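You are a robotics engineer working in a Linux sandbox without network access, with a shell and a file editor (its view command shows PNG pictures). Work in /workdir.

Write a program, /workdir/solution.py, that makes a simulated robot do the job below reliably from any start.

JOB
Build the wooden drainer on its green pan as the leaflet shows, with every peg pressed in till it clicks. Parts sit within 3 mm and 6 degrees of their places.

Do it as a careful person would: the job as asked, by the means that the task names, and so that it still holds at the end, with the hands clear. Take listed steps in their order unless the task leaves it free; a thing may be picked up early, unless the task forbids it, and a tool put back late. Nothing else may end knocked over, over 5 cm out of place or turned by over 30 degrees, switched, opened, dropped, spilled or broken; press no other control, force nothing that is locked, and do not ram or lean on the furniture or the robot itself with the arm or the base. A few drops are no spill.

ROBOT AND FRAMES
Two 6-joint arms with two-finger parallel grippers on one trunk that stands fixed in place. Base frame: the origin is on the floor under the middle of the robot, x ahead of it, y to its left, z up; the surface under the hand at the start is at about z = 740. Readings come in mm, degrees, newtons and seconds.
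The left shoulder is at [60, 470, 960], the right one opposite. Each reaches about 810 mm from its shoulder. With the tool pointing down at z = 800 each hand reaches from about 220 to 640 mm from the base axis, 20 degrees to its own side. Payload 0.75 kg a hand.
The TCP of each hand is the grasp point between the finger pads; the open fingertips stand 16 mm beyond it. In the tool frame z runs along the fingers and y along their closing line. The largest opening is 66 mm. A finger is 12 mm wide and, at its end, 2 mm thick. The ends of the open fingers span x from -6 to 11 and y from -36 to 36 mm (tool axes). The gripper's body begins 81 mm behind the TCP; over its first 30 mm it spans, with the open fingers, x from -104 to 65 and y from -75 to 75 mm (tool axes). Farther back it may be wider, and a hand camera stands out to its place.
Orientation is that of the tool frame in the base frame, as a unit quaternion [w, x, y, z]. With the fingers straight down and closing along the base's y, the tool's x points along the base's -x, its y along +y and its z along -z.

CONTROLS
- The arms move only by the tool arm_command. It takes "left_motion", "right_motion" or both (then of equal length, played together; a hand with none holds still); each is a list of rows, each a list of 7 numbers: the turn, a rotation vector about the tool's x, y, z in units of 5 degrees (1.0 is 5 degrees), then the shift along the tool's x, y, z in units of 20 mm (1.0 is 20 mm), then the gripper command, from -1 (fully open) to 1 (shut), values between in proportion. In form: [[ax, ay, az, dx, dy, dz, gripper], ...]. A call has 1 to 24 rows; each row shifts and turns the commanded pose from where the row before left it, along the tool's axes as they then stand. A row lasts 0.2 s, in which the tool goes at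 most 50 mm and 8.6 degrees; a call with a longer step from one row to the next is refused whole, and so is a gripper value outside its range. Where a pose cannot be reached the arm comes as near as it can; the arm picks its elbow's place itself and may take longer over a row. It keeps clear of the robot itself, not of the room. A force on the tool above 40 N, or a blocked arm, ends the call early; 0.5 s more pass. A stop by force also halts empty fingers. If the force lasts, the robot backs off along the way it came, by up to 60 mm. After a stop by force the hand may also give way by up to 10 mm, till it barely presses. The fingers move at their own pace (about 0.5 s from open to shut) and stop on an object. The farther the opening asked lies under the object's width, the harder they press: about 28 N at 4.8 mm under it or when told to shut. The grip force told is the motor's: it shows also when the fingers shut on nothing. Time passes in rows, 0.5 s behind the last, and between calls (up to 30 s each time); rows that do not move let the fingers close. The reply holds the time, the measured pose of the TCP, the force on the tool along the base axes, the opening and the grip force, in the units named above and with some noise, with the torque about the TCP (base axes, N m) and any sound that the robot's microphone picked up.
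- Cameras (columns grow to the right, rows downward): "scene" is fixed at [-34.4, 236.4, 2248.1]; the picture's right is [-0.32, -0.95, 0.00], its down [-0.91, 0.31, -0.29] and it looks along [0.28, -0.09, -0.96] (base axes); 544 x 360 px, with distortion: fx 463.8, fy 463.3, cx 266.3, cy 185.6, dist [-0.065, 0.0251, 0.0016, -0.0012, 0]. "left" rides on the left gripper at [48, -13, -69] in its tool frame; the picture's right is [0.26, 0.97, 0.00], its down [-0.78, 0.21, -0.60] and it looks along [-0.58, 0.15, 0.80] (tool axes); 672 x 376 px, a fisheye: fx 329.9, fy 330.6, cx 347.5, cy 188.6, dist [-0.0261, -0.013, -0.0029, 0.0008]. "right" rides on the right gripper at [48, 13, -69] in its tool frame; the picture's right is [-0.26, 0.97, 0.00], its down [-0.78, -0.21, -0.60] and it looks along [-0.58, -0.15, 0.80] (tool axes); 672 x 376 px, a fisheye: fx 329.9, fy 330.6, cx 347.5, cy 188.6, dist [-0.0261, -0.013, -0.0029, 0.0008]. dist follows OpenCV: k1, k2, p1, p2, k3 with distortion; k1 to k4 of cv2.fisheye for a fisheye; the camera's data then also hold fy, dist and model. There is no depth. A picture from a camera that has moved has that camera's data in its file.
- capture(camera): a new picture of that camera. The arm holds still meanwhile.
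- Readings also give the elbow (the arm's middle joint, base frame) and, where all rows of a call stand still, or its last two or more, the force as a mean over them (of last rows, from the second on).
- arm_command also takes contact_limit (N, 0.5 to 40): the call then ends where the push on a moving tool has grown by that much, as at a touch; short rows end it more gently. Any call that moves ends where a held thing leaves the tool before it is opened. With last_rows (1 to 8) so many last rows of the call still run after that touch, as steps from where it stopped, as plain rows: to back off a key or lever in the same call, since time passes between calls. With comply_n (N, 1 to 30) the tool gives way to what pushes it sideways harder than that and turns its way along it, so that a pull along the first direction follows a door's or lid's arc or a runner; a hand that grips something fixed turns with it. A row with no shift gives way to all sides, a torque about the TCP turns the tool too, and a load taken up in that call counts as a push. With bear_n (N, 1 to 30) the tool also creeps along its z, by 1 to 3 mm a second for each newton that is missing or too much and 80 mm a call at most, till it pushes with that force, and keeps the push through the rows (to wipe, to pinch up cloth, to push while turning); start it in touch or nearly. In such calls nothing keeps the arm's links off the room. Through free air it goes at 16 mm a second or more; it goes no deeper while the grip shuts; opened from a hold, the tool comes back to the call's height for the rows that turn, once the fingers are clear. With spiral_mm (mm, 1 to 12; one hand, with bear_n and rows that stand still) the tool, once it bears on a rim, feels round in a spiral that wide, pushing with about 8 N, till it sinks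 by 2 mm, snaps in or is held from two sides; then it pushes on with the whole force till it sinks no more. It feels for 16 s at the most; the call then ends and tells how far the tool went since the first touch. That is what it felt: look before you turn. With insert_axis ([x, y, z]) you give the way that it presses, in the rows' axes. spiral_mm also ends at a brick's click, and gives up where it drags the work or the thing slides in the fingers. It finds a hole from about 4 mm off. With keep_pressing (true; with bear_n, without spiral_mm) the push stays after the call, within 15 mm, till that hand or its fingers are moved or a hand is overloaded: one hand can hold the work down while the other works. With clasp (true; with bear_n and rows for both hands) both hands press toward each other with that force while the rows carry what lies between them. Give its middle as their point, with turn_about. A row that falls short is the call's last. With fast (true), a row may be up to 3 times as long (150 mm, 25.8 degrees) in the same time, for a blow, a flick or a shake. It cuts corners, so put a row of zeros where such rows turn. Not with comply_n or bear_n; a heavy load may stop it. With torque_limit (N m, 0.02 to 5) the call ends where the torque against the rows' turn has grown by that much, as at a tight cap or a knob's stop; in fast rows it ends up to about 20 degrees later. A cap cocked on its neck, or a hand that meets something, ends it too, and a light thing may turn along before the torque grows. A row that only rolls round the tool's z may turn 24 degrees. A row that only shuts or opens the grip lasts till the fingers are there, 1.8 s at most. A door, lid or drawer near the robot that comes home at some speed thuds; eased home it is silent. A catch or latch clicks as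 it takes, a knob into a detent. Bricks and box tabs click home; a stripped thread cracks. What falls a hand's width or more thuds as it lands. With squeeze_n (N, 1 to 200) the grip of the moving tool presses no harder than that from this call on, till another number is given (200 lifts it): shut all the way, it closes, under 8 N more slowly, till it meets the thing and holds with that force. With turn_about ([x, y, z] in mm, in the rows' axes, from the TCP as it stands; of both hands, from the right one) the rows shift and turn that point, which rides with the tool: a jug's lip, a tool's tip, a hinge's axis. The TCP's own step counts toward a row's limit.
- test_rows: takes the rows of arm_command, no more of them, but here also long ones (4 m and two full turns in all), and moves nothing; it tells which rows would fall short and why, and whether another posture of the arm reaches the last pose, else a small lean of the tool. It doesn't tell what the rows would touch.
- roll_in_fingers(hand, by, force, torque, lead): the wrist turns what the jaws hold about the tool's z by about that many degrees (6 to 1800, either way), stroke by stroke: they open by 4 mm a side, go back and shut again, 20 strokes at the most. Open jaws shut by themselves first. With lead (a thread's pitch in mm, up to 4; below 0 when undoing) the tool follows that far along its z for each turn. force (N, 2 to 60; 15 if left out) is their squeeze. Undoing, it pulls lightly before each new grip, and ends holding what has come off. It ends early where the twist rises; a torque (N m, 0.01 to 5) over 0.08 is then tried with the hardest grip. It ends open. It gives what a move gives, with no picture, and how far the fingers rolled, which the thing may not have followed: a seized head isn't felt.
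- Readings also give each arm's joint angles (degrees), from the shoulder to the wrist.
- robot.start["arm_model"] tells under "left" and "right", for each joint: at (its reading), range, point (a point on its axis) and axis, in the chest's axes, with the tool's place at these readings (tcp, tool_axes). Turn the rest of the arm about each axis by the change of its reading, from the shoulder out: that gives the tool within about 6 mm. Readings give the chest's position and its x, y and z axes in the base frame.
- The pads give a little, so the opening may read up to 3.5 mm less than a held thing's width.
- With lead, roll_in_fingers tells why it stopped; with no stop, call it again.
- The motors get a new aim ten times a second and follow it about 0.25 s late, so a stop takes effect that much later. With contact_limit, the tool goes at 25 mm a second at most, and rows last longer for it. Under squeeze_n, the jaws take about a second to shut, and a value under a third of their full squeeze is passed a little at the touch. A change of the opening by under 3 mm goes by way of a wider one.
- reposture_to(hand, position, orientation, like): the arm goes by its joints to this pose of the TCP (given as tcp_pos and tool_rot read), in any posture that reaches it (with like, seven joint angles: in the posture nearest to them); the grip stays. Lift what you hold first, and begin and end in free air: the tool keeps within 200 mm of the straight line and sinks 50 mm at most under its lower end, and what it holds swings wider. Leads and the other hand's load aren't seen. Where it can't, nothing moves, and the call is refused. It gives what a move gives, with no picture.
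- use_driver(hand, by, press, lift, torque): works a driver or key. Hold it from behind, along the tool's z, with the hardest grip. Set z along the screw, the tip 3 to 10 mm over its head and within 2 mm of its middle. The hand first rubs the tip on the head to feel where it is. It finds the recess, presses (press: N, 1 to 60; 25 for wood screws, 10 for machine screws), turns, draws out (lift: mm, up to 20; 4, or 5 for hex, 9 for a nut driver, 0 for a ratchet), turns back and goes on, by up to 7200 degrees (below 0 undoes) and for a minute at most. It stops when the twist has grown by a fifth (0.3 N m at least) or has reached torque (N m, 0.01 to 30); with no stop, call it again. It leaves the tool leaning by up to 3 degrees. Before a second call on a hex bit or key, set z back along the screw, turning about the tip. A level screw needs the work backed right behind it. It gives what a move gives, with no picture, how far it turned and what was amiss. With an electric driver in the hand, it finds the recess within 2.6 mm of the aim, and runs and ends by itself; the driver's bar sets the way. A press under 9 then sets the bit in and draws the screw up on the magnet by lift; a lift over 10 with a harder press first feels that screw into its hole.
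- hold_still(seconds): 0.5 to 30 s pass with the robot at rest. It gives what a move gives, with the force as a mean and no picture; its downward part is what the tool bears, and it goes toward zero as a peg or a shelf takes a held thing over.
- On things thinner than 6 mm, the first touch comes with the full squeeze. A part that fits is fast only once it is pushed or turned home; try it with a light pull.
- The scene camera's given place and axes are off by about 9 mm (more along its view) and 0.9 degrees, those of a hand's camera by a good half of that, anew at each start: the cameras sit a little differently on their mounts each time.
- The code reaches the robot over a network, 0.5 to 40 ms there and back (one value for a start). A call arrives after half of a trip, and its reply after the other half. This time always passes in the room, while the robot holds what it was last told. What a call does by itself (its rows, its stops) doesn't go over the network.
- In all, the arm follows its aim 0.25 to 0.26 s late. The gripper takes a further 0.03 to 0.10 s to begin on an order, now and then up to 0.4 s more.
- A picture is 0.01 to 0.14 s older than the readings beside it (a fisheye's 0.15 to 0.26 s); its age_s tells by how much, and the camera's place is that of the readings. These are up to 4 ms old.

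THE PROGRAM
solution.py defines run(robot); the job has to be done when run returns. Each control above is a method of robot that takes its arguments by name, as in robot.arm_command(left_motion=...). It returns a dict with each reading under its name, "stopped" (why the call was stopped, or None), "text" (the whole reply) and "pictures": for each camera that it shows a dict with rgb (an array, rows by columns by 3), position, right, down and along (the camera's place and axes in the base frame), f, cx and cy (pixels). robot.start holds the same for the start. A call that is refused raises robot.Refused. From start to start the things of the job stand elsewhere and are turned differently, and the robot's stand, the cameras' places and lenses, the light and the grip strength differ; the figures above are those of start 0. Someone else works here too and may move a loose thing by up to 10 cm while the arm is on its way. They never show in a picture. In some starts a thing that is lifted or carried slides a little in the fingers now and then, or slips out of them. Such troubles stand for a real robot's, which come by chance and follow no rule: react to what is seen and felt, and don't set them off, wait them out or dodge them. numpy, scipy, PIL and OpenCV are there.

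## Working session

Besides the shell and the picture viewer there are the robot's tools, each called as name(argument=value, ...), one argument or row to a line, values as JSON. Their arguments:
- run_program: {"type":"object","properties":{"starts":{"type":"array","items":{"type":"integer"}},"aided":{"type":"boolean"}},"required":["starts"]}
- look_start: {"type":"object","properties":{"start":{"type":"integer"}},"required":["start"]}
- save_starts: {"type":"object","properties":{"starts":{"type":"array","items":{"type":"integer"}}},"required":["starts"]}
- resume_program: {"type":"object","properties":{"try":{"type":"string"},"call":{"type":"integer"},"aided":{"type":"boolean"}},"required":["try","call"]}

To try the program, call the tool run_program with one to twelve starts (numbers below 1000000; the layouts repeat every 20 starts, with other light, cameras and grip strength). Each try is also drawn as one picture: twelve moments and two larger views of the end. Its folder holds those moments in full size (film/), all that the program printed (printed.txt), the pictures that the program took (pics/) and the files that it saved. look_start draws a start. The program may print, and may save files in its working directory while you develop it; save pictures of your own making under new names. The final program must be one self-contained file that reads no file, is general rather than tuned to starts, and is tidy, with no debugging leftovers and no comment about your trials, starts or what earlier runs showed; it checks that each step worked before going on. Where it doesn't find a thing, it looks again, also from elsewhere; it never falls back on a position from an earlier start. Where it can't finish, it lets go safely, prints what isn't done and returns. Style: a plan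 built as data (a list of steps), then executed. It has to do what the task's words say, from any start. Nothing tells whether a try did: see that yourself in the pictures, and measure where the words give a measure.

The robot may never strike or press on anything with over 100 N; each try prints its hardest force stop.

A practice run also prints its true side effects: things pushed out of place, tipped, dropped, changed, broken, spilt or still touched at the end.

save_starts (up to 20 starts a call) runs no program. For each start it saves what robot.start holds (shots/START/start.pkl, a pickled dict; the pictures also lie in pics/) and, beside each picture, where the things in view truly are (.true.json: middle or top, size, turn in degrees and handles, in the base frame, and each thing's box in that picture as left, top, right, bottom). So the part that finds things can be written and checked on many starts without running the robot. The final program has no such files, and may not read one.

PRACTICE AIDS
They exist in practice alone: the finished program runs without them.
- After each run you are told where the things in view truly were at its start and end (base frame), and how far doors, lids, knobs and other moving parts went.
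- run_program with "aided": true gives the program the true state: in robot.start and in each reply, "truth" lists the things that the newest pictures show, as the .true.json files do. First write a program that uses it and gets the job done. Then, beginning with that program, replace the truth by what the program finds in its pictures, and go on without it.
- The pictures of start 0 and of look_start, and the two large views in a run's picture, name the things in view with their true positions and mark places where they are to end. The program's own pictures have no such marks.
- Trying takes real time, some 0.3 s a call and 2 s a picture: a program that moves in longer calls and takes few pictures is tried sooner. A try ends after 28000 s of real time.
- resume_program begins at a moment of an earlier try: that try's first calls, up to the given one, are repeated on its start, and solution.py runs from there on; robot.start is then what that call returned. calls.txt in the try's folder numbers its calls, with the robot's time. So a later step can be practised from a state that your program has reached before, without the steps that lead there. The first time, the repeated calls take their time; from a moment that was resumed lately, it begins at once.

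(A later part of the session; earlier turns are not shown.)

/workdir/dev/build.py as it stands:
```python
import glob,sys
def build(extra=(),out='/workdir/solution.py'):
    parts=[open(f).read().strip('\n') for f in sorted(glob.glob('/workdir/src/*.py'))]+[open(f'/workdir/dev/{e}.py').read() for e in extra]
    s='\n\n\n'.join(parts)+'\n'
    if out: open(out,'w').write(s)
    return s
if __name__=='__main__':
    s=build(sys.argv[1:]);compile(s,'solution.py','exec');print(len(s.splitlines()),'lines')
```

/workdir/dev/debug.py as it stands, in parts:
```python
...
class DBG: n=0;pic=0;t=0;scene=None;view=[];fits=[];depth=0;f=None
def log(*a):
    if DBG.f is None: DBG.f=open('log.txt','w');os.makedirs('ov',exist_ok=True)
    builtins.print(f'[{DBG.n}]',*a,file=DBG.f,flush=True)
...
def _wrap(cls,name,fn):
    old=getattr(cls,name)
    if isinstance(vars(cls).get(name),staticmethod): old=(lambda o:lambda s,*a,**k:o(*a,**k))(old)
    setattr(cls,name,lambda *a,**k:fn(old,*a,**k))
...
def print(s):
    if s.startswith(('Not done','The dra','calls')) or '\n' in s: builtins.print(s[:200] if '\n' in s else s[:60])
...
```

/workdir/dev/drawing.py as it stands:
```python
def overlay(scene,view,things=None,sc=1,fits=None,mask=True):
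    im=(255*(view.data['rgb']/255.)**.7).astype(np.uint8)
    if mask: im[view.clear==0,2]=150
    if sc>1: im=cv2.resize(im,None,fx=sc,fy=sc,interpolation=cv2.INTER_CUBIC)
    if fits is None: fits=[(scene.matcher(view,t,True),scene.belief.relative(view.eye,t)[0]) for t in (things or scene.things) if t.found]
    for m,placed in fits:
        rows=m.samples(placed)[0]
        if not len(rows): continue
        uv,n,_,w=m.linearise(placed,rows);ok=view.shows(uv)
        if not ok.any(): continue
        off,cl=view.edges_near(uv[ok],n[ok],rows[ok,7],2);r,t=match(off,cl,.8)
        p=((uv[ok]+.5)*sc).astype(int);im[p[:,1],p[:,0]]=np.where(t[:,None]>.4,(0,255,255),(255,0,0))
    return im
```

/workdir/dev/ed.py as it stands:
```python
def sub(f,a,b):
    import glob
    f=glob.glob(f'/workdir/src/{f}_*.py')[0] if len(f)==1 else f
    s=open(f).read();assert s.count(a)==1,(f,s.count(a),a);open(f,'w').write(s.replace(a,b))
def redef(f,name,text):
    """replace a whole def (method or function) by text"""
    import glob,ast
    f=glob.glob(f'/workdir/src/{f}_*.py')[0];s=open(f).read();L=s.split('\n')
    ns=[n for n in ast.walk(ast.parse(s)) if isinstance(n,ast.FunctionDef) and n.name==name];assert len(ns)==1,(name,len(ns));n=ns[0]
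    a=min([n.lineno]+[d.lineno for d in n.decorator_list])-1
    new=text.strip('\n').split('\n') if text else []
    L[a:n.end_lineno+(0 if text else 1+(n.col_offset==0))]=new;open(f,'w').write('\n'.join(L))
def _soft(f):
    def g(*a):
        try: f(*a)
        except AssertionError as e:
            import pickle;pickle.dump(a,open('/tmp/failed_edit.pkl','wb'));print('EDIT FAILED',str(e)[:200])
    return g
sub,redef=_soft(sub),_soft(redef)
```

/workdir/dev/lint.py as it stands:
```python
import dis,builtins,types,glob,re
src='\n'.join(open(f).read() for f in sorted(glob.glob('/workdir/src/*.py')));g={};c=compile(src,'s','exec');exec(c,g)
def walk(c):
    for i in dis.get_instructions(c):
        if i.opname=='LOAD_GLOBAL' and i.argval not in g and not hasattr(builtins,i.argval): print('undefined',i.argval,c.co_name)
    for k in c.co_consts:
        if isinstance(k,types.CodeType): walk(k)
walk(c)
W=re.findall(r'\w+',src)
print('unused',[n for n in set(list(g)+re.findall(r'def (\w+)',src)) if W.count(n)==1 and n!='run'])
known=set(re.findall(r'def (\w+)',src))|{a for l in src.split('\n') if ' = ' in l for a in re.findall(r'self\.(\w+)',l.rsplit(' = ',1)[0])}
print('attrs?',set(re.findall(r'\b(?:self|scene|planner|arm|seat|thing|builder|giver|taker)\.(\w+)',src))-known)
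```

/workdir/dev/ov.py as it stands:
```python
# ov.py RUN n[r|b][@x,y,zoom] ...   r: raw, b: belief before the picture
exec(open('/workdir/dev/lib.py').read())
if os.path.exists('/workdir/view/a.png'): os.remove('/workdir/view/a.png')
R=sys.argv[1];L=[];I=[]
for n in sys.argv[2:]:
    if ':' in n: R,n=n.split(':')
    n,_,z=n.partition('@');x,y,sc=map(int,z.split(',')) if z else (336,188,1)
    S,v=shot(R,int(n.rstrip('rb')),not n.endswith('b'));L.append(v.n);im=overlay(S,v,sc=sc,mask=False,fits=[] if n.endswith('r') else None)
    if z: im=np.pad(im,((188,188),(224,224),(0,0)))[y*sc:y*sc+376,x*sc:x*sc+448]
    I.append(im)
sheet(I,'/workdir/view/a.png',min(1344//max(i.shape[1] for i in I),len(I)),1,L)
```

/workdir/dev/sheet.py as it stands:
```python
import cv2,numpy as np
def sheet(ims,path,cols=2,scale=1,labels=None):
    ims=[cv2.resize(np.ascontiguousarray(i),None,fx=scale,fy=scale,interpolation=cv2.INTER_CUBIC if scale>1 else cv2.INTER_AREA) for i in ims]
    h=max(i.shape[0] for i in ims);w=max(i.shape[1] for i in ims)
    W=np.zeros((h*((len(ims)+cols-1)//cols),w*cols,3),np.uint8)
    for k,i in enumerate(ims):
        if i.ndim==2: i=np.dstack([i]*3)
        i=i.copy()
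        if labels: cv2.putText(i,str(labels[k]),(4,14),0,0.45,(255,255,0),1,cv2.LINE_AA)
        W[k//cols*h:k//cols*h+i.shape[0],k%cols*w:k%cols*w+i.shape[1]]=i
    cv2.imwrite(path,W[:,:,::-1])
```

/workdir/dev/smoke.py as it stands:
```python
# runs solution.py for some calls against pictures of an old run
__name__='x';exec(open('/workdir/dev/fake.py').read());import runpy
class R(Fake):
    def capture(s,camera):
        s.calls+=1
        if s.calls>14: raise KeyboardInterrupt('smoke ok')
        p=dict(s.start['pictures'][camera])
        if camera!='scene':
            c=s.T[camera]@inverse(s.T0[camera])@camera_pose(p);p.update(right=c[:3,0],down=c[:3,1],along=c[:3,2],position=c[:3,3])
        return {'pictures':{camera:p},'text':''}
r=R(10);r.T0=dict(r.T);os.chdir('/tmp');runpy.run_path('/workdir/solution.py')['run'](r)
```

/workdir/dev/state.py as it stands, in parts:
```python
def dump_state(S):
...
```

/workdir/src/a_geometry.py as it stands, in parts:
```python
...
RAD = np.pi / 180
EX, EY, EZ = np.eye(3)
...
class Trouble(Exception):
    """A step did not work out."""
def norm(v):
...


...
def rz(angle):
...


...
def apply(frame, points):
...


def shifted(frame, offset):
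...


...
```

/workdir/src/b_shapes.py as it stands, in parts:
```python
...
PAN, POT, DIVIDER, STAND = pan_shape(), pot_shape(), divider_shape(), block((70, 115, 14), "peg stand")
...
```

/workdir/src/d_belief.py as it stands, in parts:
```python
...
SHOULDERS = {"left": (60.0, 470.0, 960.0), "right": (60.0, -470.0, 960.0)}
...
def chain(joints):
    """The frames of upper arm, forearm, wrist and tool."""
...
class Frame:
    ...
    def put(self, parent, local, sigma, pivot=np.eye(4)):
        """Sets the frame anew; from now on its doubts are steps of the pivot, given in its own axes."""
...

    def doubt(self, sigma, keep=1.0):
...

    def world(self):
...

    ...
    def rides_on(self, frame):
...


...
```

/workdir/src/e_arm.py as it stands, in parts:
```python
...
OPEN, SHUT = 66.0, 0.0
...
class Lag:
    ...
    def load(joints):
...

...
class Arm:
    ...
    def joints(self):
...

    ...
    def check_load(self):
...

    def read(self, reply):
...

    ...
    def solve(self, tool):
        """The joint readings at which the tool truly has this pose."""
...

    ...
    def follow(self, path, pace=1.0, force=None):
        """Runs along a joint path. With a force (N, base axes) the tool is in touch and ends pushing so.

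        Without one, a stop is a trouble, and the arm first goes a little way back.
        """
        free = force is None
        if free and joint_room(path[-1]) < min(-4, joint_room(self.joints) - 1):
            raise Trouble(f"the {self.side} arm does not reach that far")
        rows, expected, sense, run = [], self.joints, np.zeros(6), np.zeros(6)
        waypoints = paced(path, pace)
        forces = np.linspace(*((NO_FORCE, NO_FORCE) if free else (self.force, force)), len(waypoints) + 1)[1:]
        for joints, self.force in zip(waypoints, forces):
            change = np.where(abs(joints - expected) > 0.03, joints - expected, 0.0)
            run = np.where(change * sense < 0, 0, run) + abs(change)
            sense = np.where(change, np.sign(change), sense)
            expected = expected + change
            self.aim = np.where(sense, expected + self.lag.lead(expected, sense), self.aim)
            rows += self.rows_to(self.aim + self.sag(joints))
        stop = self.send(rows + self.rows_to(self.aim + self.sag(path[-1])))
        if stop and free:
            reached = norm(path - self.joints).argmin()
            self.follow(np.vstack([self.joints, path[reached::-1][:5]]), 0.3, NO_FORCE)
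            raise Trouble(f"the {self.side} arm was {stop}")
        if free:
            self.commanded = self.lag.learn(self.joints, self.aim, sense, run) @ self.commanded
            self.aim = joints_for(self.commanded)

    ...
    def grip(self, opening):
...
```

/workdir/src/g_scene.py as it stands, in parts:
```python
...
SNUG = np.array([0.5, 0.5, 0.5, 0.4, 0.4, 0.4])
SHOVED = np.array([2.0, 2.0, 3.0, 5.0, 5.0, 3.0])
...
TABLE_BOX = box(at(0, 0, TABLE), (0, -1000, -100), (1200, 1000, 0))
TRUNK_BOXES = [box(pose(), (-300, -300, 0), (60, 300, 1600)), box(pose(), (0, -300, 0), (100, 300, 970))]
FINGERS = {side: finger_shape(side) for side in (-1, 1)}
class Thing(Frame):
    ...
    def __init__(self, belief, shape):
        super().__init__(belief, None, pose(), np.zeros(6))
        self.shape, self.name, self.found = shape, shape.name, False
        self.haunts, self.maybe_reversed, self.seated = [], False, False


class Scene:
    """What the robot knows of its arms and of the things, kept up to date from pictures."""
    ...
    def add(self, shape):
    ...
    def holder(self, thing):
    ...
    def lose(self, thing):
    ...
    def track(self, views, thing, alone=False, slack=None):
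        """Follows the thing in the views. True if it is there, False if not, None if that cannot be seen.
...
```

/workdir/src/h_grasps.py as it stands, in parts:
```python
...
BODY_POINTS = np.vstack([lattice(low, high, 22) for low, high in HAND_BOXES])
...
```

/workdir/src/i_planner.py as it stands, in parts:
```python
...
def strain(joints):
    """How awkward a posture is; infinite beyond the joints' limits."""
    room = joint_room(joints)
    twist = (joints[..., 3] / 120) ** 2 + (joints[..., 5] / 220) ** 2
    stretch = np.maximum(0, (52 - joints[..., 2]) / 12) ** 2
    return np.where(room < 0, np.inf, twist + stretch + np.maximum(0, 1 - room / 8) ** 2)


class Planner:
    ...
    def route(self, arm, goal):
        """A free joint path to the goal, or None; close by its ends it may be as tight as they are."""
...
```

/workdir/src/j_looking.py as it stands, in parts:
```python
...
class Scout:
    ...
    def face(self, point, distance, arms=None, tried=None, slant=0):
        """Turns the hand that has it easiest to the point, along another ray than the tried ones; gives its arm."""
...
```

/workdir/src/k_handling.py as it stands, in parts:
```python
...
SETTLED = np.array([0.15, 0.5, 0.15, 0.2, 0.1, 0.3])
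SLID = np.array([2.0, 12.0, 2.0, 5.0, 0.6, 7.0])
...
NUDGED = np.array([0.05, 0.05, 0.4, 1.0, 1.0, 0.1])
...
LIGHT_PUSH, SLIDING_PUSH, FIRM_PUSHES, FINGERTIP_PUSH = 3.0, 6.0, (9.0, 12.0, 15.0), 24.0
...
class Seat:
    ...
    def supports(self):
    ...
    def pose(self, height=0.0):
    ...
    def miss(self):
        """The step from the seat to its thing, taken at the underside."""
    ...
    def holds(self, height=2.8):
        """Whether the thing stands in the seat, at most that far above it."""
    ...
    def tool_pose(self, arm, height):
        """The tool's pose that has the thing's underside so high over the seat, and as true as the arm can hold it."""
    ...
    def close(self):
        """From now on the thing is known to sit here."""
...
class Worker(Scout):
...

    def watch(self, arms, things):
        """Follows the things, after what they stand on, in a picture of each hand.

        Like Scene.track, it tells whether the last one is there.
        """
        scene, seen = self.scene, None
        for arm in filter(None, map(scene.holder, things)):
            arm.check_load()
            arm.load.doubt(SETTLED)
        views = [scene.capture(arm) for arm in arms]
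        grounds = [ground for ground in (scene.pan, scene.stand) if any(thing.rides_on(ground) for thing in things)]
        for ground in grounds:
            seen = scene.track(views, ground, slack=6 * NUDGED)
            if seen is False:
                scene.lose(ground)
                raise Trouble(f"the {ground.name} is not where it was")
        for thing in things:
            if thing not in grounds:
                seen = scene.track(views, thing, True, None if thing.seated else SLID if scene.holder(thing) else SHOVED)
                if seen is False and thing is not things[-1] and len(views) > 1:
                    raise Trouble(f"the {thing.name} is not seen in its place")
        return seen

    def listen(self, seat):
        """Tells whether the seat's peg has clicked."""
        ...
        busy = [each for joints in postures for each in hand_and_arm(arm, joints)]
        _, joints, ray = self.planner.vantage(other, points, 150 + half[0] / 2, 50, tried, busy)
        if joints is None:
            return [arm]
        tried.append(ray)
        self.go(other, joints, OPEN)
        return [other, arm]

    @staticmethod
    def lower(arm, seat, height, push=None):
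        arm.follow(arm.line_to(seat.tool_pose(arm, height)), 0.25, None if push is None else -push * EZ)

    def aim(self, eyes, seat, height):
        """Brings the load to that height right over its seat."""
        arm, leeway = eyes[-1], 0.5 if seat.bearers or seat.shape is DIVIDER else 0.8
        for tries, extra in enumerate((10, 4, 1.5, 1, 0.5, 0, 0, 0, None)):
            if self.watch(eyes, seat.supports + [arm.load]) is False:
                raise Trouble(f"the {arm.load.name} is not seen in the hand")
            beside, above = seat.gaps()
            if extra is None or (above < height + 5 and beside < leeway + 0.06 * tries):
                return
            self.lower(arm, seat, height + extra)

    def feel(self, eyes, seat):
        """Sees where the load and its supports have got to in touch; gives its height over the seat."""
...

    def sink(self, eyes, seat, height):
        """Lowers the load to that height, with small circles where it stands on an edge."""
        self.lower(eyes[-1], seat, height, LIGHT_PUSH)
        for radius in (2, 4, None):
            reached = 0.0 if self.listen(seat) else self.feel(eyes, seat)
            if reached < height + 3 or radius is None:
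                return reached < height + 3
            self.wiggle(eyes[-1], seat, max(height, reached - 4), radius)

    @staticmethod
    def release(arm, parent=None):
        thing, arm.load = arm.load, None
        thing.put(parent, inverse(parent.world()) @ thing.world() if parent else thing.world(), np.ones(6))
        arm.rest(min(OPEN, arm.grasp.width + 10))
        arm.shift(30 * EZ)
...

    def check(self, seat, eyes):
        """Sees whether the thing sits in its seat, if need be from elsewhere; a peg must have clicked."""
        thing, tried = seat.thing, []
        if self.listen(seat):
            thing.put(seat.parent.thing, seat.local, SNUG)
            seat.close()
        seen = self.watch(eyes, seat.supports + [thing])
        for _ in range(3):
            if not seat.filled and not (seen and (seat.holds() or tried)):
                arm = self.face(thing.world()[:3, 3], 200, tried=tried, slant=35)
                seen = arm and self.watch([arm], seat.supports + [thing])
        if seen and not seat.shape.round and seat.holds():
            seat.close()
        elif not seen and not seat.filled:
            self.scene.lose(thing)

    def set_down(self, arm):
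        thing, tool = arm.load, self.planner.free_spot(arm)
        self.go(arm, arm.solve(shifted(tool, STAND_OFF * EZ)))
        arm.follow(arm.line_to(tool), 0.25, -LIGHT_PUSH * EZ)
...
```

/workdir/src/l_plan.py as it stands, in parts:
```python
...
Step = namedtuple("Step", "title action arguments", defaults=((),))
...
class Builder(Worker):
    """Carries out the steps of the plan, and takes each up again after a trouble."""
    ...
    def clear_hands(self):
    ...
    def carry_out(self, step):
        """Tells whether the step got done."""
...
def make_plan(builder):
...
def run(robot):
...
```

```bash
cd /workdir; export OMP_NUM_THREADS=1 OPENBLAS_NUM_THREADS=1; python - <<'E'
import pickle,glob,numpy as np
Q=np.array([m[2] for p in glob.glob('runs/0[12][81]_*/moves.pkl') for m in pickle.load(open(p,'rb'))])
for lo in (60,80,100,120,140): s=Q[(abs(Q[:,3])>lo)&(abs(Q[:,3])<=lo+(20 if lo<140 else 40))];print(lo,len(s),np.sort(s[:,2])[-5:].round())
print(Q.min(0).round(),Q.max(0).round())
E
grep -A1 "say left hand out" runs/021_start72/log.txt | grep -o "q \[[^]]*\]"; cat > /tmp/e4.py <<'E'
exec(open('/workdir/dev/ed.py').read())
redef('k','wiggle','''
    @staticmethod
    def wiggle(arm, seat, height, radius):
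        """Rubs the load round in a widening and closing spiral; the divider only across its slot."""
        angles = np.linspace(0, 720, 49)
        ring = rz(angles)[:, :, 0] * radius * np.sin(angles * RAD / 4)[:, None] * ((0.25, 0.65, 0) if seat.shape is DIVIDER else 1)
        arm.follow(arm.solve(shifted(seat.tool_pose(arm, height), ring @ seat.pose()[:3, :3].T)), radius / 70, -LIGHT_PUSH / 2 * EZ)
''')
redef('k','sink','''
    def sink(self, eyes, seat, height):
        """Lowers the load to that height, with a wiggle where it stands on an edge; tells whether it got there."""
        arm = eyes[-1]
        self.lower(arm, seat, height - 1.5, LIGHT_PUSH if height < 5 else 0.0)
        for radius in (2, 3.5, None):
            if self.listen(seat):
                return True
            reached = self.feel(eyes, seat)
            astray = abs(seat.miss()[3:5]).max() > 4.6
            if reached < height + 3 or astray or radius is None:
                return reached < height + 3 and not astray
            self.wiggle(arm, seat, max(height, reached - 4) - 1, radius)
''')
redef('k','check','''
    def check(self, seat, eyes):
        """Sees whether the thing sits in its seat, from as many sides as it takes; a peg must have clicked."""
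        thing, tried, votes = seat.thing, [], []
        if self.listen(seat):
            thing.put(seat.parent.thing, seat.local, SNUG)
            seat.close()
            return
        for _ in range(5):
            seen = self.watch(eyes, seat.supports + [thing])
            votes.append(0 if seen is None else 1 if seen and seat.holds() else -1)
            if not -2 < sum(votes) < 1:
                break
            eyes = list(filter(None, [self.face(thing.world()[:3, 3], 200, tried=tried, slant=35)]))
        if sum(votes) > 0 and not seat.shape.round:
            seat.close()
        elif not seen:
            self.scene.lose(thing)
''')
sub('e','< min(-4, joint_room','< min(-6, joint_room')
sub('k','if seen is False and thing is not things[-1] and len(views) > 1:\n                    raise Trouble(f"the {thing.name} is not seen in its place")\n','XXX')
sub('k','                XXX','')
E
python /tmp/e4.py
```

```text
60 208 [127. 129. 130. 132. 138.]
80 204 [120. 122. 124. 138. 141.]
100 195 [131. 131. 137. 137. 145.]
120 131 [146. 147. 147. 147. 149.]
140 29 [150. 150. 152. 153. 155.]
[ -73.  -44.   30. -167.   11. -162.] [ 75.  62. 155. 164. 117. 163.]
q [ -43.   12.  151. -137.   68.   53.]
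q [ -46.   13.  147. -138.   64.   52.]
```

```bash
cd /workdir; export OMP_NUM_THREADS=1 OPENBLAS_NUM_THREADS=1; cat > /tmp/t.py <<'E'
exec(open('/workdir/dev/lib.py').read())
def near(q,right):
    P=apply(chain(q)[-1],BODY_POINTS)+SHOULDERS['right' if right else 'left'];P=P[abs(P[:,1])<330]
    return P[P[:,0].argmin()].round() if len(P) else np.full(3,999)
print(near([-43,12,151,-137,68,53],0),near([-46,13,147,-138,64,52],0))
N=np.array([near(m[2],m[0]) for p in glob.glob('runs/0[12][81]_*/moves.pkl') for m in pickle.load(open(p,'rb'))])
print(N[N[:,0].argsort()[:10]].tolist())
E
python /tmp/t.py
```

```text
[154. 219. 942.] [159. 198. 941.]
[[119.0, 233.0, 1030.0], [124.0, 218.0, 1022.0], [128.0, 201.0, 911.0], [129.0, 245.0, 1075.0], [133.0, -167.0, 862.0], [140.0, 135.0, 919.0], [140.0, 151.0, 888.0], [140.0, 125.0, 886.0], [141.0, 268.0, 1010.0], [143.0, 255.0, 1014.0]]
```

```bash
cd /workdir; export OMP_NUM_THREADS=1 OPENBLAS_NUM_THREADS=1; grep -c "astray\|votes" src/k_handling.py; grep -c XXX src/k_handling.py; cat > /tmp/t.py <<'E'
exec(open('/workdir/dev/lib.py').read())
Q=np.array([m[2] for p in glob.glob('runs/0[12][81]_*/moves.pkl') for m in pickle.load(open(p,'rb')) if not m[0]])
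for bad in ([-43,12,151,-137,68,53],[-66,26,142,158,66,47]):
    d=norm((Q-bad)*(1,1,1,.5,1,.15));print(bad,'wrist',(chain(bad)[2][:3,3]+SHOULDERS['left']).round())
    for q in Q[d.argsort()[:4]]: print('   ok',q.round(),(chain(q)[2][:3,3]+SHOULDERS['left']).round())
print('same wrist',Q[(abs(Q[:,4]-66)<8)&(abs(Q[:,5]-50)<10)][:,2:4].round().tolist()[:14])
E
python /tmp/t.py; grep -B2 -A2 "say left hand out" runs/021_start72/log.txt | grep -v "say\|TROUBLE" | cut -c1-110 | head -12
```

```text
7
0
[-43, 12, 151, -137, 68, 53] wrist [212. 328. 954.]
   ok [ -41.   20.  150. -155.   63.   62.] [217. 333. 925.]
   ok [ -41.   18.  155. -159.   66.   63.] [200. 349. 929.]
   ok [ -48.   17.  153. -158.   60.   60.] [193. 322. 936.]
   ok [ -39.   19.  150. -156.   60.   60.] [223. 337. 929.]
[-66, 26, 142, 158, 66, 47] wrist [161. 244. 910.]
   ok [-66.  29. 133. 163.  57.  53.] [180. 204. 907.]
   ok [-59.  29. 133. 164.  58.  52.] [212. 221. 906.]
   ok [-65.  34. 123. 160.  51.  54.] [200. 167. 900.]
   ok [-68.  32. 124. 108.  56. -48.] [186. 162. 911.]
same wrist [[55.0, -5.0], [56.0, -5.0], [57.0, -5.0], [57.0, -6.0], [57.0, -6.0], [57.0, -5.0], [53.0, -2.0], [55.0, -3.0], [69.0, 4.0], [69.0, 5.0], [70.0, 5.0], [69.0, 5.0], [70.0, 5.0], [70.0, 5.0]]
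[746]    mov r [344.  54. 868.] err [-0.7 -1.6 -4.6] 0.2deg q [62. 49. 51. -1. 71.  2.]
[746] spot_for right peg 3 of the front rail  t=1054
[748]    mov l [251. 136. 923.] err [ 2.  -2.7 -3.9] 0.6deg q [ -43.   12.  151. -137.   68.   53.] F [0. 0. 0
--
[753]    mov r [346.  55. 871.] err [ 2.2 -0.  -1.7] 0.5deg q [ 59.  50.  47.   6.  75. -32.]
[753] spot_for right peg 3 of the front rail  t=1076
[755]    mov l [253. 190. 878.] err [  4.5  12.7 -43.9] 11.6deg F [0. 0. 0.] [3.2, 0.2, 7.3]
--
[792]    mov r [342.  18. 868.] err [ 0.1 -1.1 -4.3] 0.3deg q [61. 41. 65. -2. 66.  1.]
[792] spot_for right peg 4 of the front rail  t=1133
[794]    mov l [254. 113. 923.] err [-0.2 -0.6 -5. ] 1.0deg q [ -46.   13.  147. -138.   64.   52.] F [0. 0. 0
```

```bash
cd /workdir; export OMP_NUM_THREADS=1 OPENBLAS_NUM_THREADS=1; cat > /tmp/e5.py <<'E'
exec(open('/workdir/dev/ed.py').read())
sub('i','''    stretch = np.maximum(0, (52 - joints[..., 2]) / 12) ** 2
    return np.where(room < 0, np.inf, twist + stretch +''','''    elbow = ((joints[..., 2] - joints[..., 2].clip(52, 132)) / 12) ** 2
    return np.where(room < 0, np.inf, twist + elbow +''')
sub('g','(100, 300, 970)','(110, 300, 970)')
sub('g','self.haunts, self.maybe_reversed, self.seated = [], False, False','self.haunts, self.maybe_reversed, self.seated, self.seen = [], False, False, None')
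redef('k','watch','''
    def watch(self, arms, things):
        """Follows the things, after what they stand on, in a picture of each hand.

        Like Scene.track, it tells whether the last one is there.
        """
        scene = self.scene
        for arm in filter(None, map(scene.holder, things)):
            arm.check_load()
            arm.load.doubt(SETTLED)
        views = [scene.capture(arm) for arm in arms]
        grounds = [ground for ground in (scene.pan, scene.stand) if any(thing.rides_on(ground) for thing in things)]
        for ground in grounds:
            ground.seen = scene.track(views, ground, slack=6 * NUDGED)
            if ground.seen is False:
                scene.lose(ground)
                raise Trouble(f"the {ground.name} is not where it was")
        for thing in things:
            if thing not in grounds:
                thing.seen = scene.track(views, thing, True, None if thing.seated else SLID if scene.holder(thing) else SHOVED)
        return things[-1].seen
''')
sub('k','''            if self.watch(eyes, seat.supports + [arm.load]) is False:
                raise Trouble(f"the {arm.load.name} is not seen in the hand")
''','''            if self.watch(eyes, seat.supports + [arm.load]) is False:
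                raise Trouble(f"the {arm.load.name} is not seen in the hand")
            if all(thing.seen is False for thing in seat.supports):
                raise Trouble(f"the {seat.supports[0].name} is not seen in its place")
''')
E
python /tmp/e5.py; python dev/build.py debug; python dev/lint.py; python dev/smoke.py 2>&1 | tail -1; sed -n '/^def peg_shape/,/^def /p' src/b_shapes.py | head -8; sed -n '/def edges/,/def hides/p' src/b_shapes.py
```

```text
2321 lines
unused []
attrs? {'arm'}
calls 17 sim 36s real 5s cpu 5s
def peg_shape(name, length, tint):
    shape = Shape(name, (2 * PEG_RADIUS, 2 * PEG_RADIUS, length), tint)
    shape.round = True
    return shape


def block(half, name="block"):
    def edges(self, eye):
        """Rows of point, tangent, weight and dark side, for a viewer at eye."""
        if self.round:
            return peg_outline(self.half[2], eye)
        parts = [self.samples]
        for quarter in itertools.product((-1, 1), (-1, 1)) if self.corner else ():
            centre = (self.half[:2] - self.corner) * quarter
            rows = flanks(centre, self.corner, self.half[2] - 3, eye)
            parts.append(rows[((rows[:, :2] - centre) * quarter > 0).all(1)])
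        return np.vstack(parts)

    def core(self):
        """Points inside the body."""
        boxes = self.boxes or [(-self.half * EZ, self.half * EZ)]
        return np.vstack([lattice(np.minimum(a + 3, (a + b) / 2), np.maximum(b - 3, (a + b) / 2), 15) for a, b in boxes])

    def hides(self, eye, points, slack=0.25):
```

```bash
cd /workdir; export OMP_NUM_THREADS=1 OPENBLAS_NUM_THREADS=1; cat > dev/x_drop.py <<'E'
# dev only (run aided): opens the fingers once during the carry of chosen parts, to practise the recovery
DROP=eval(open('/workdir/dev/drop.txt').read());DROPPED=set();RNG=None
def _travel(old,W,arm,joints):
    t=arm.load
    if t is not None and t not in DROPPED and DBG.dropping and RNG.random()<DBG.odds:
        path=W.planner.route(arm,joints)
        if path is not None:
            DROPPED.add(t);arm.follow(path[:max(3,int(len(path)*RNG.uniform(.2,1)))]);log('DROP',t.name,t.world()[:3,3].round())
            arm.grip(min(OPEN,arm.gripped+8));arm.grip(SHUT)
    return old(W,arm,joints)
_wrap(Scout,'travel',_travel)
def _odds(p):
    def f(old,*a): DBG.odds=p;return old(*a)
    return f
_wrap(Worker,'place',_odds(1));_wrap(Worker,'hand_over',_odds(.3))
TRUTH={}
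def _cap2(old,s,arm=None): v=old(s,arm);TRUTH[DBG.n]=DBG.last.get('truth');return v
_wrap(Scene,'capture',_cap2)
class Skip(Exception): pass
def _find(old,W,things):
    try: return old(W,things)
    except Trouble as e:
        if 'not found' in str(e) and things[0] in DROPPED: raise Skip()
        raise
_wrap(Scout,'find',_find)
def _hints(old,W,things): return itertools.islice(old(W,things),7 if things[0] in DROPPED else None)
_wrap(Scout,'hints',_hints)
def experiment(robot):
    global RNG
    RNG=np.random.default_rng(int(robot.start['pictures']['scene']['rgb'].sum()));B=Builder(robot);bad=[]
    for step in make_plan(B):
        DBG.dropping=any(d in step.title for d in DROP)
        try: ok=B.carry_out(step)
        except Skip: ok=False
        log('RESULT',step.title,ok);pickle.dump(TRUTH,open('truth.pkl','wb'))
        if not ok:
            bad.append(step.title[8:13]+step.title[20:22])
            if not B.carry_out(Step('clear',B.clear_hands)) or 'peg' not in step.title: break
    builtins.print('dropped',len(DROPPED),'failed',len(bad));B.clear_hands()
E
echo "['fit the peg','fit the pot','fit the divider']" > dev/drop.txt; python dev/build.py debug x_drop; python dev/lint.py; python dev/smoke.py 2>&1 | tail -3
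```

```text
2363 lines
unused []
attrs? {'arm'}
KeyboardInterrupt: smoke ok

calls 17 sim 36s real 5s cpu 5s
```

run_program(
  starts=[9,13],
  aided=true,
)

```text
start 9: the program ran to its end; ended at 2247 s after 1417 calls; force stops 7, the hardest at 40 N; side effects: none; picture: runs/022_start9/film.png
truly, at the start (base frame, mm): green drainer pan middle [510.0, 20.0, 747.0], turned -90.0 degrees; notched bearer middle [592.0, 278.0, 761.0], turned -80.0 degrees; notched bearer middle [379.0, 240.0, 761.0], turned -104.0 degrees; plate rail middle [650.0, 553.0, 752.0], turned 173.0 degrees; plate rail middle [539.0, 328.0, 760.0], turned 0.0 degrees; glass rail middle [490.0, 400.0, 760.0], turned 0.0 degrees; cream cutlery pot middle [507.0, -456.0, 788.0], turned 163.0 degrees; green pot divider middle [575.0, -248.0, 798.0], turned -90.0 degrees; short drainer peg middle [370.0, -218.0, 786.0], turned -90.0 degrees; short drainer peg middle [370.0, -264.0, 786.0], turned -90.0 degrees; short drainer peg middle [370.0, -310.0, 786.0], turned -90.0 degrees; short drainer peg middle [370.0, -356.0, 786.0], turned -90.0 degrees; short drainer peg middle [370.0, -402.0, 786.0], turned -90.0 degrees; short drainer peg middle [418.0, -218.0, 786.0], turned -90.0 degrees; short drainer peg middle [418.0, -264.0, 786.0], turned -90.0 degrees; short drainer peg middle [418.0, -310.0, 786.0], turned -90.0 degrees
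truly, at the end (base frame, mm): green drainer pan middle [414.0, 18.0, 747.0], turned -90.0 degrees; notched bearer middle [415.0, -41.0, 758.0], turned -90.0 degrees; notched bearer middle [412.0, 149.0, 758.0], turned -90.0 degrees; plate rail middle [351.0, 53.0, 765.0], turned 91.0 degrees; plate rail middle [414.0, 54.0, 765.0], turned -90.0 degrees; glass rail middle [476.0, 55.0, 765.0], turned -89.0 degrees; cream cutlery pot middle [386.0, -534.0, 782.0], turned 135.0 degrees; green pot divider middle [575.0, -248.0, 798.0], turned -90.0 degrees; short drainer peg middle [451.0, 126.0, 783.0], turned 88.0 degrees; short drainer peg middle [381.0, -61.0, 769.0], turned -142.0 degrees; short drainer peg middle [435.0, -104.0, 751.0], turned 116.0 degrees; short drainer peg middle [383.0, -325.0, 798.0], turned -85.0 degrees; short drainer peg middle [480.0, -159.0, 759.0], turned 147.0 degrees; short drainer peg middle [479.0, -85.0, 751.0], turned 55.0 degrees; short drainer peg middle [451.0, -4.0, 771.0], turned -101.0 degrees; short drainer peg middle [196.0, -5.0, 52.0], turned -38.0 degrees
dropped 14 failed 14
calls 1417 sim 2247s real 2752s cpu 220s

start 13: the program ran to its end; ended at 2529 s after 1266 calls; force stops 0; side effects: dr peg6 on the floor; picture: runs/022_start13/film.png
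truly, at the start (base frame, mm): green drainer pan middle [491.0, 112.0, 747.0], turned -88.0 degrees; notched bearer middle [500.0, 391.0, 761.0], turned -94.0 degrees; notched bearer middle [497.0, 341.0, 761.0], turned -94.0 degrees; plate rail middle [527.0, 556.0, 760.0], turned -13.0 degrees; plate rail middle [504.0, 441.0, 760.0], turned -4.0 degrees; glass rail middle [507.0, 490.0, 760.0], turned -4.0 degrees; cream cutlery pot middle [625.0, -263.0, 790.0], turned 146.0 degrees; green pot divider middle [575.0, -148.0, 798.0], turned -90.0 degrees; short drainer peg middle [370.0, -118.0, 786.0], turned -90.0 degrees; short drainer peg middle [370.0, -164.0, 786.0], turned -90.0 degrees; short drainer peg middle [370.0, -210.0, 786.0], turned -90.0 degrees; short drainer peg middle [370.0, -256.0, 786.0], turned -90.0 degrees; short drainer peg middle [370.0, -302.0, 786.0], turned -90.0 degrees; short drainer peg middle [418.0, -118.0, 786.0], turned -90.0 degrees; short drainer peg middle [418.0, -164.0, 786.0], turned -90.0 degrees; short drainer peg middle [418.0, -210.0, 786.0], turned -90.0 degrees
truly, at the end (base frame, mm): green drainer pan middle [491.0, 112.0, 747.0], turned -87.0 degrees; notched bearer middle [493.0, 52.0, 758.0], turned -88.0 degrees; notched bearer middle [484.0, 242.0, 758.0], turned -88.0 degrees; plate rail middle [427.0, 145.0, 765.0], turned -88.0 degrees; plate rail middle [488.0, 147.0, 765.0], turned -88.0 degrees; glass rail middle [550.0, 149.0, 765.0], turned -87.0 degrees; cream cutlery pot middle [499.0, -128.0, 786.0], turned 0.0 degrees; green pot divider middle [574.0, -148.0, 798.0], turned -90.0 degrees; short drainer peg middle [531.0, 148.0, 751.0], turned -4.0 degrees; short drainer peg middle [386.0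, -40.0, 757.0], turned -148.0 degrees; short drainer peg middle [520.0, -15.0, 754.0], turned 30.0 degrees; short drainer peg middle [443.0, -31.0, 762.0], turned 48.0 degrees; short drainer peg middle [491.0, 76.0, 801.0], turned -6.0 degrees; short drainer peg middle [410.0, 11.0, 768.0], turned 32.0 degrees; short drainer peg middle [394.0, 131.0, 6.0], turned -105.0 degrees; short drainer peg middle [456.0, 1.0, 766.0], turned -171.0 degrees
dropped 14 failed 13
calls 1266 sim 2529s real 1964s cpu 164s
```

```bash
cd /workdir; export OMP_NUM_THREADS=1 OPENBLAS_NUM_THREADS=1; for s in 9 13; do grep -E "DROP" runs/022_start$s/log.txt | awk '{printf "%s ",$1}'; echo; grep TROUBLE runs/022_start$s/log.txt | cut -d' ' -f3- | cut -c1-50 | sed 's/short \|tall //' | sort | uniq -c | sort -rn | awk '{$1=$1;printf "%s; ",$0}'; echo; done; a=$(grep -A12 "DROP pot" runs/022_start9/log.txt | head -1 | tr -dc '0-9 ' | cut -d' ' -f1); python - <<'E'
import pickle,re,subprocess
args=[]
for s in (9,13):
    T=pickle.load(open(f'/workdir/runs/022_start{s}/truth.pkl','rb'))
    d=[int(m) for m in re.findall(r'\[(\d+)\] DROP short',open(f'/workdir/runs/022_start{s}/log.txt').read())]
    n=min(k for k in T if k>d[-1]);args.append(f'022_start{s}:{n}r')
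print(T[n][-1] if T[n] else T[n])
print(subprocess.run(['python','dev/ov.py','022_start9']+args,capture_output=True,text=True).stderr[-300:])
E
```

```text
[263] [317] [367] [421] [476] [525] [571] [616] [663] [711] [760] [811] [858] [904] 
13 the peg has slipped out of the right hand; 12 not found: peg; 8 no way is found to take the peg to its place; 4 the pot does not go in; 2 the right arm was stopped in row 5 (right hand): t; 1 the right arm was stopped in row 8 (right hand): t; 1 the right arm was stopped in row 10 (right hand):; 1 the pot has slipped out of the right hand; 
[267] [341] [428] [487] [558] [614] [714] [815] [864] [946] [1047] [1104] [1159] [1215] 
12 not found: peg; 8 the peg has slipped out of the left hand; 5 the peg has slipped out of the right hand; 1 the pot has slipped out of the right hand; 1 the peg is not where it was; 1 not found: pot; 
{'name': 'short drainer peg', 'centre': [434.0, 10.0, 777.0], 'size': [12.0, 12.0, 76.0], 'yaw': 51.0, 'tilt': 53, 'foot_top_z': [747.0, 807.0]}
```

View /workdir/view/a.png

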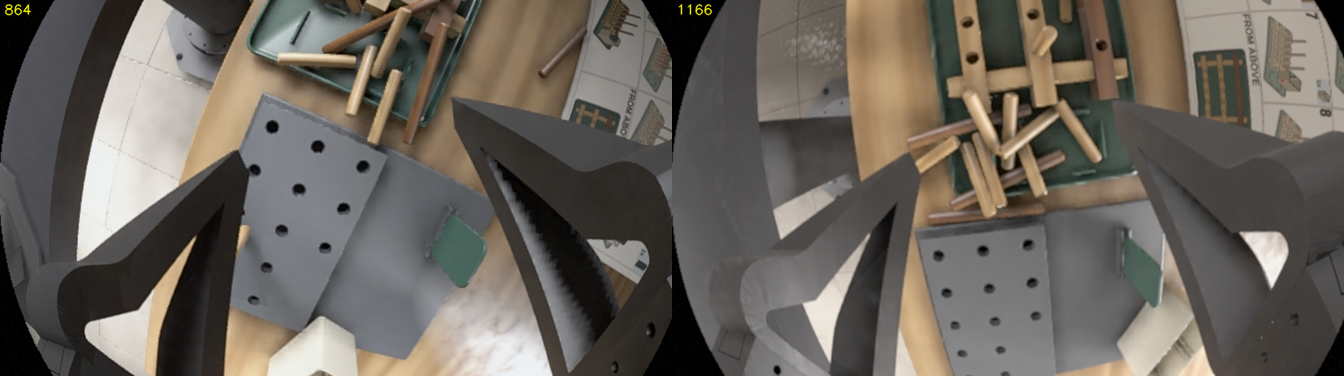

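```bash
cd /workdir && wc -l src/*.py && ls runs | tail -5
```

```text
   131 src/a_geometry.py
   221 src/b_shapes.py
   126 src/c_view.py
   146 src/d_belief.py
   205 src/e_arm.py
   177 src/f_fit.py
   253 src/g_scene.py
    99 src/h_grasps.py
   258 src/i_planner.py
    99 src/j_looking.py
   322 src/k_handling.py
   169 src/l_plan.py
  2206 total
021_start75
021_start76
021_start78
022_start13
022_start9
```

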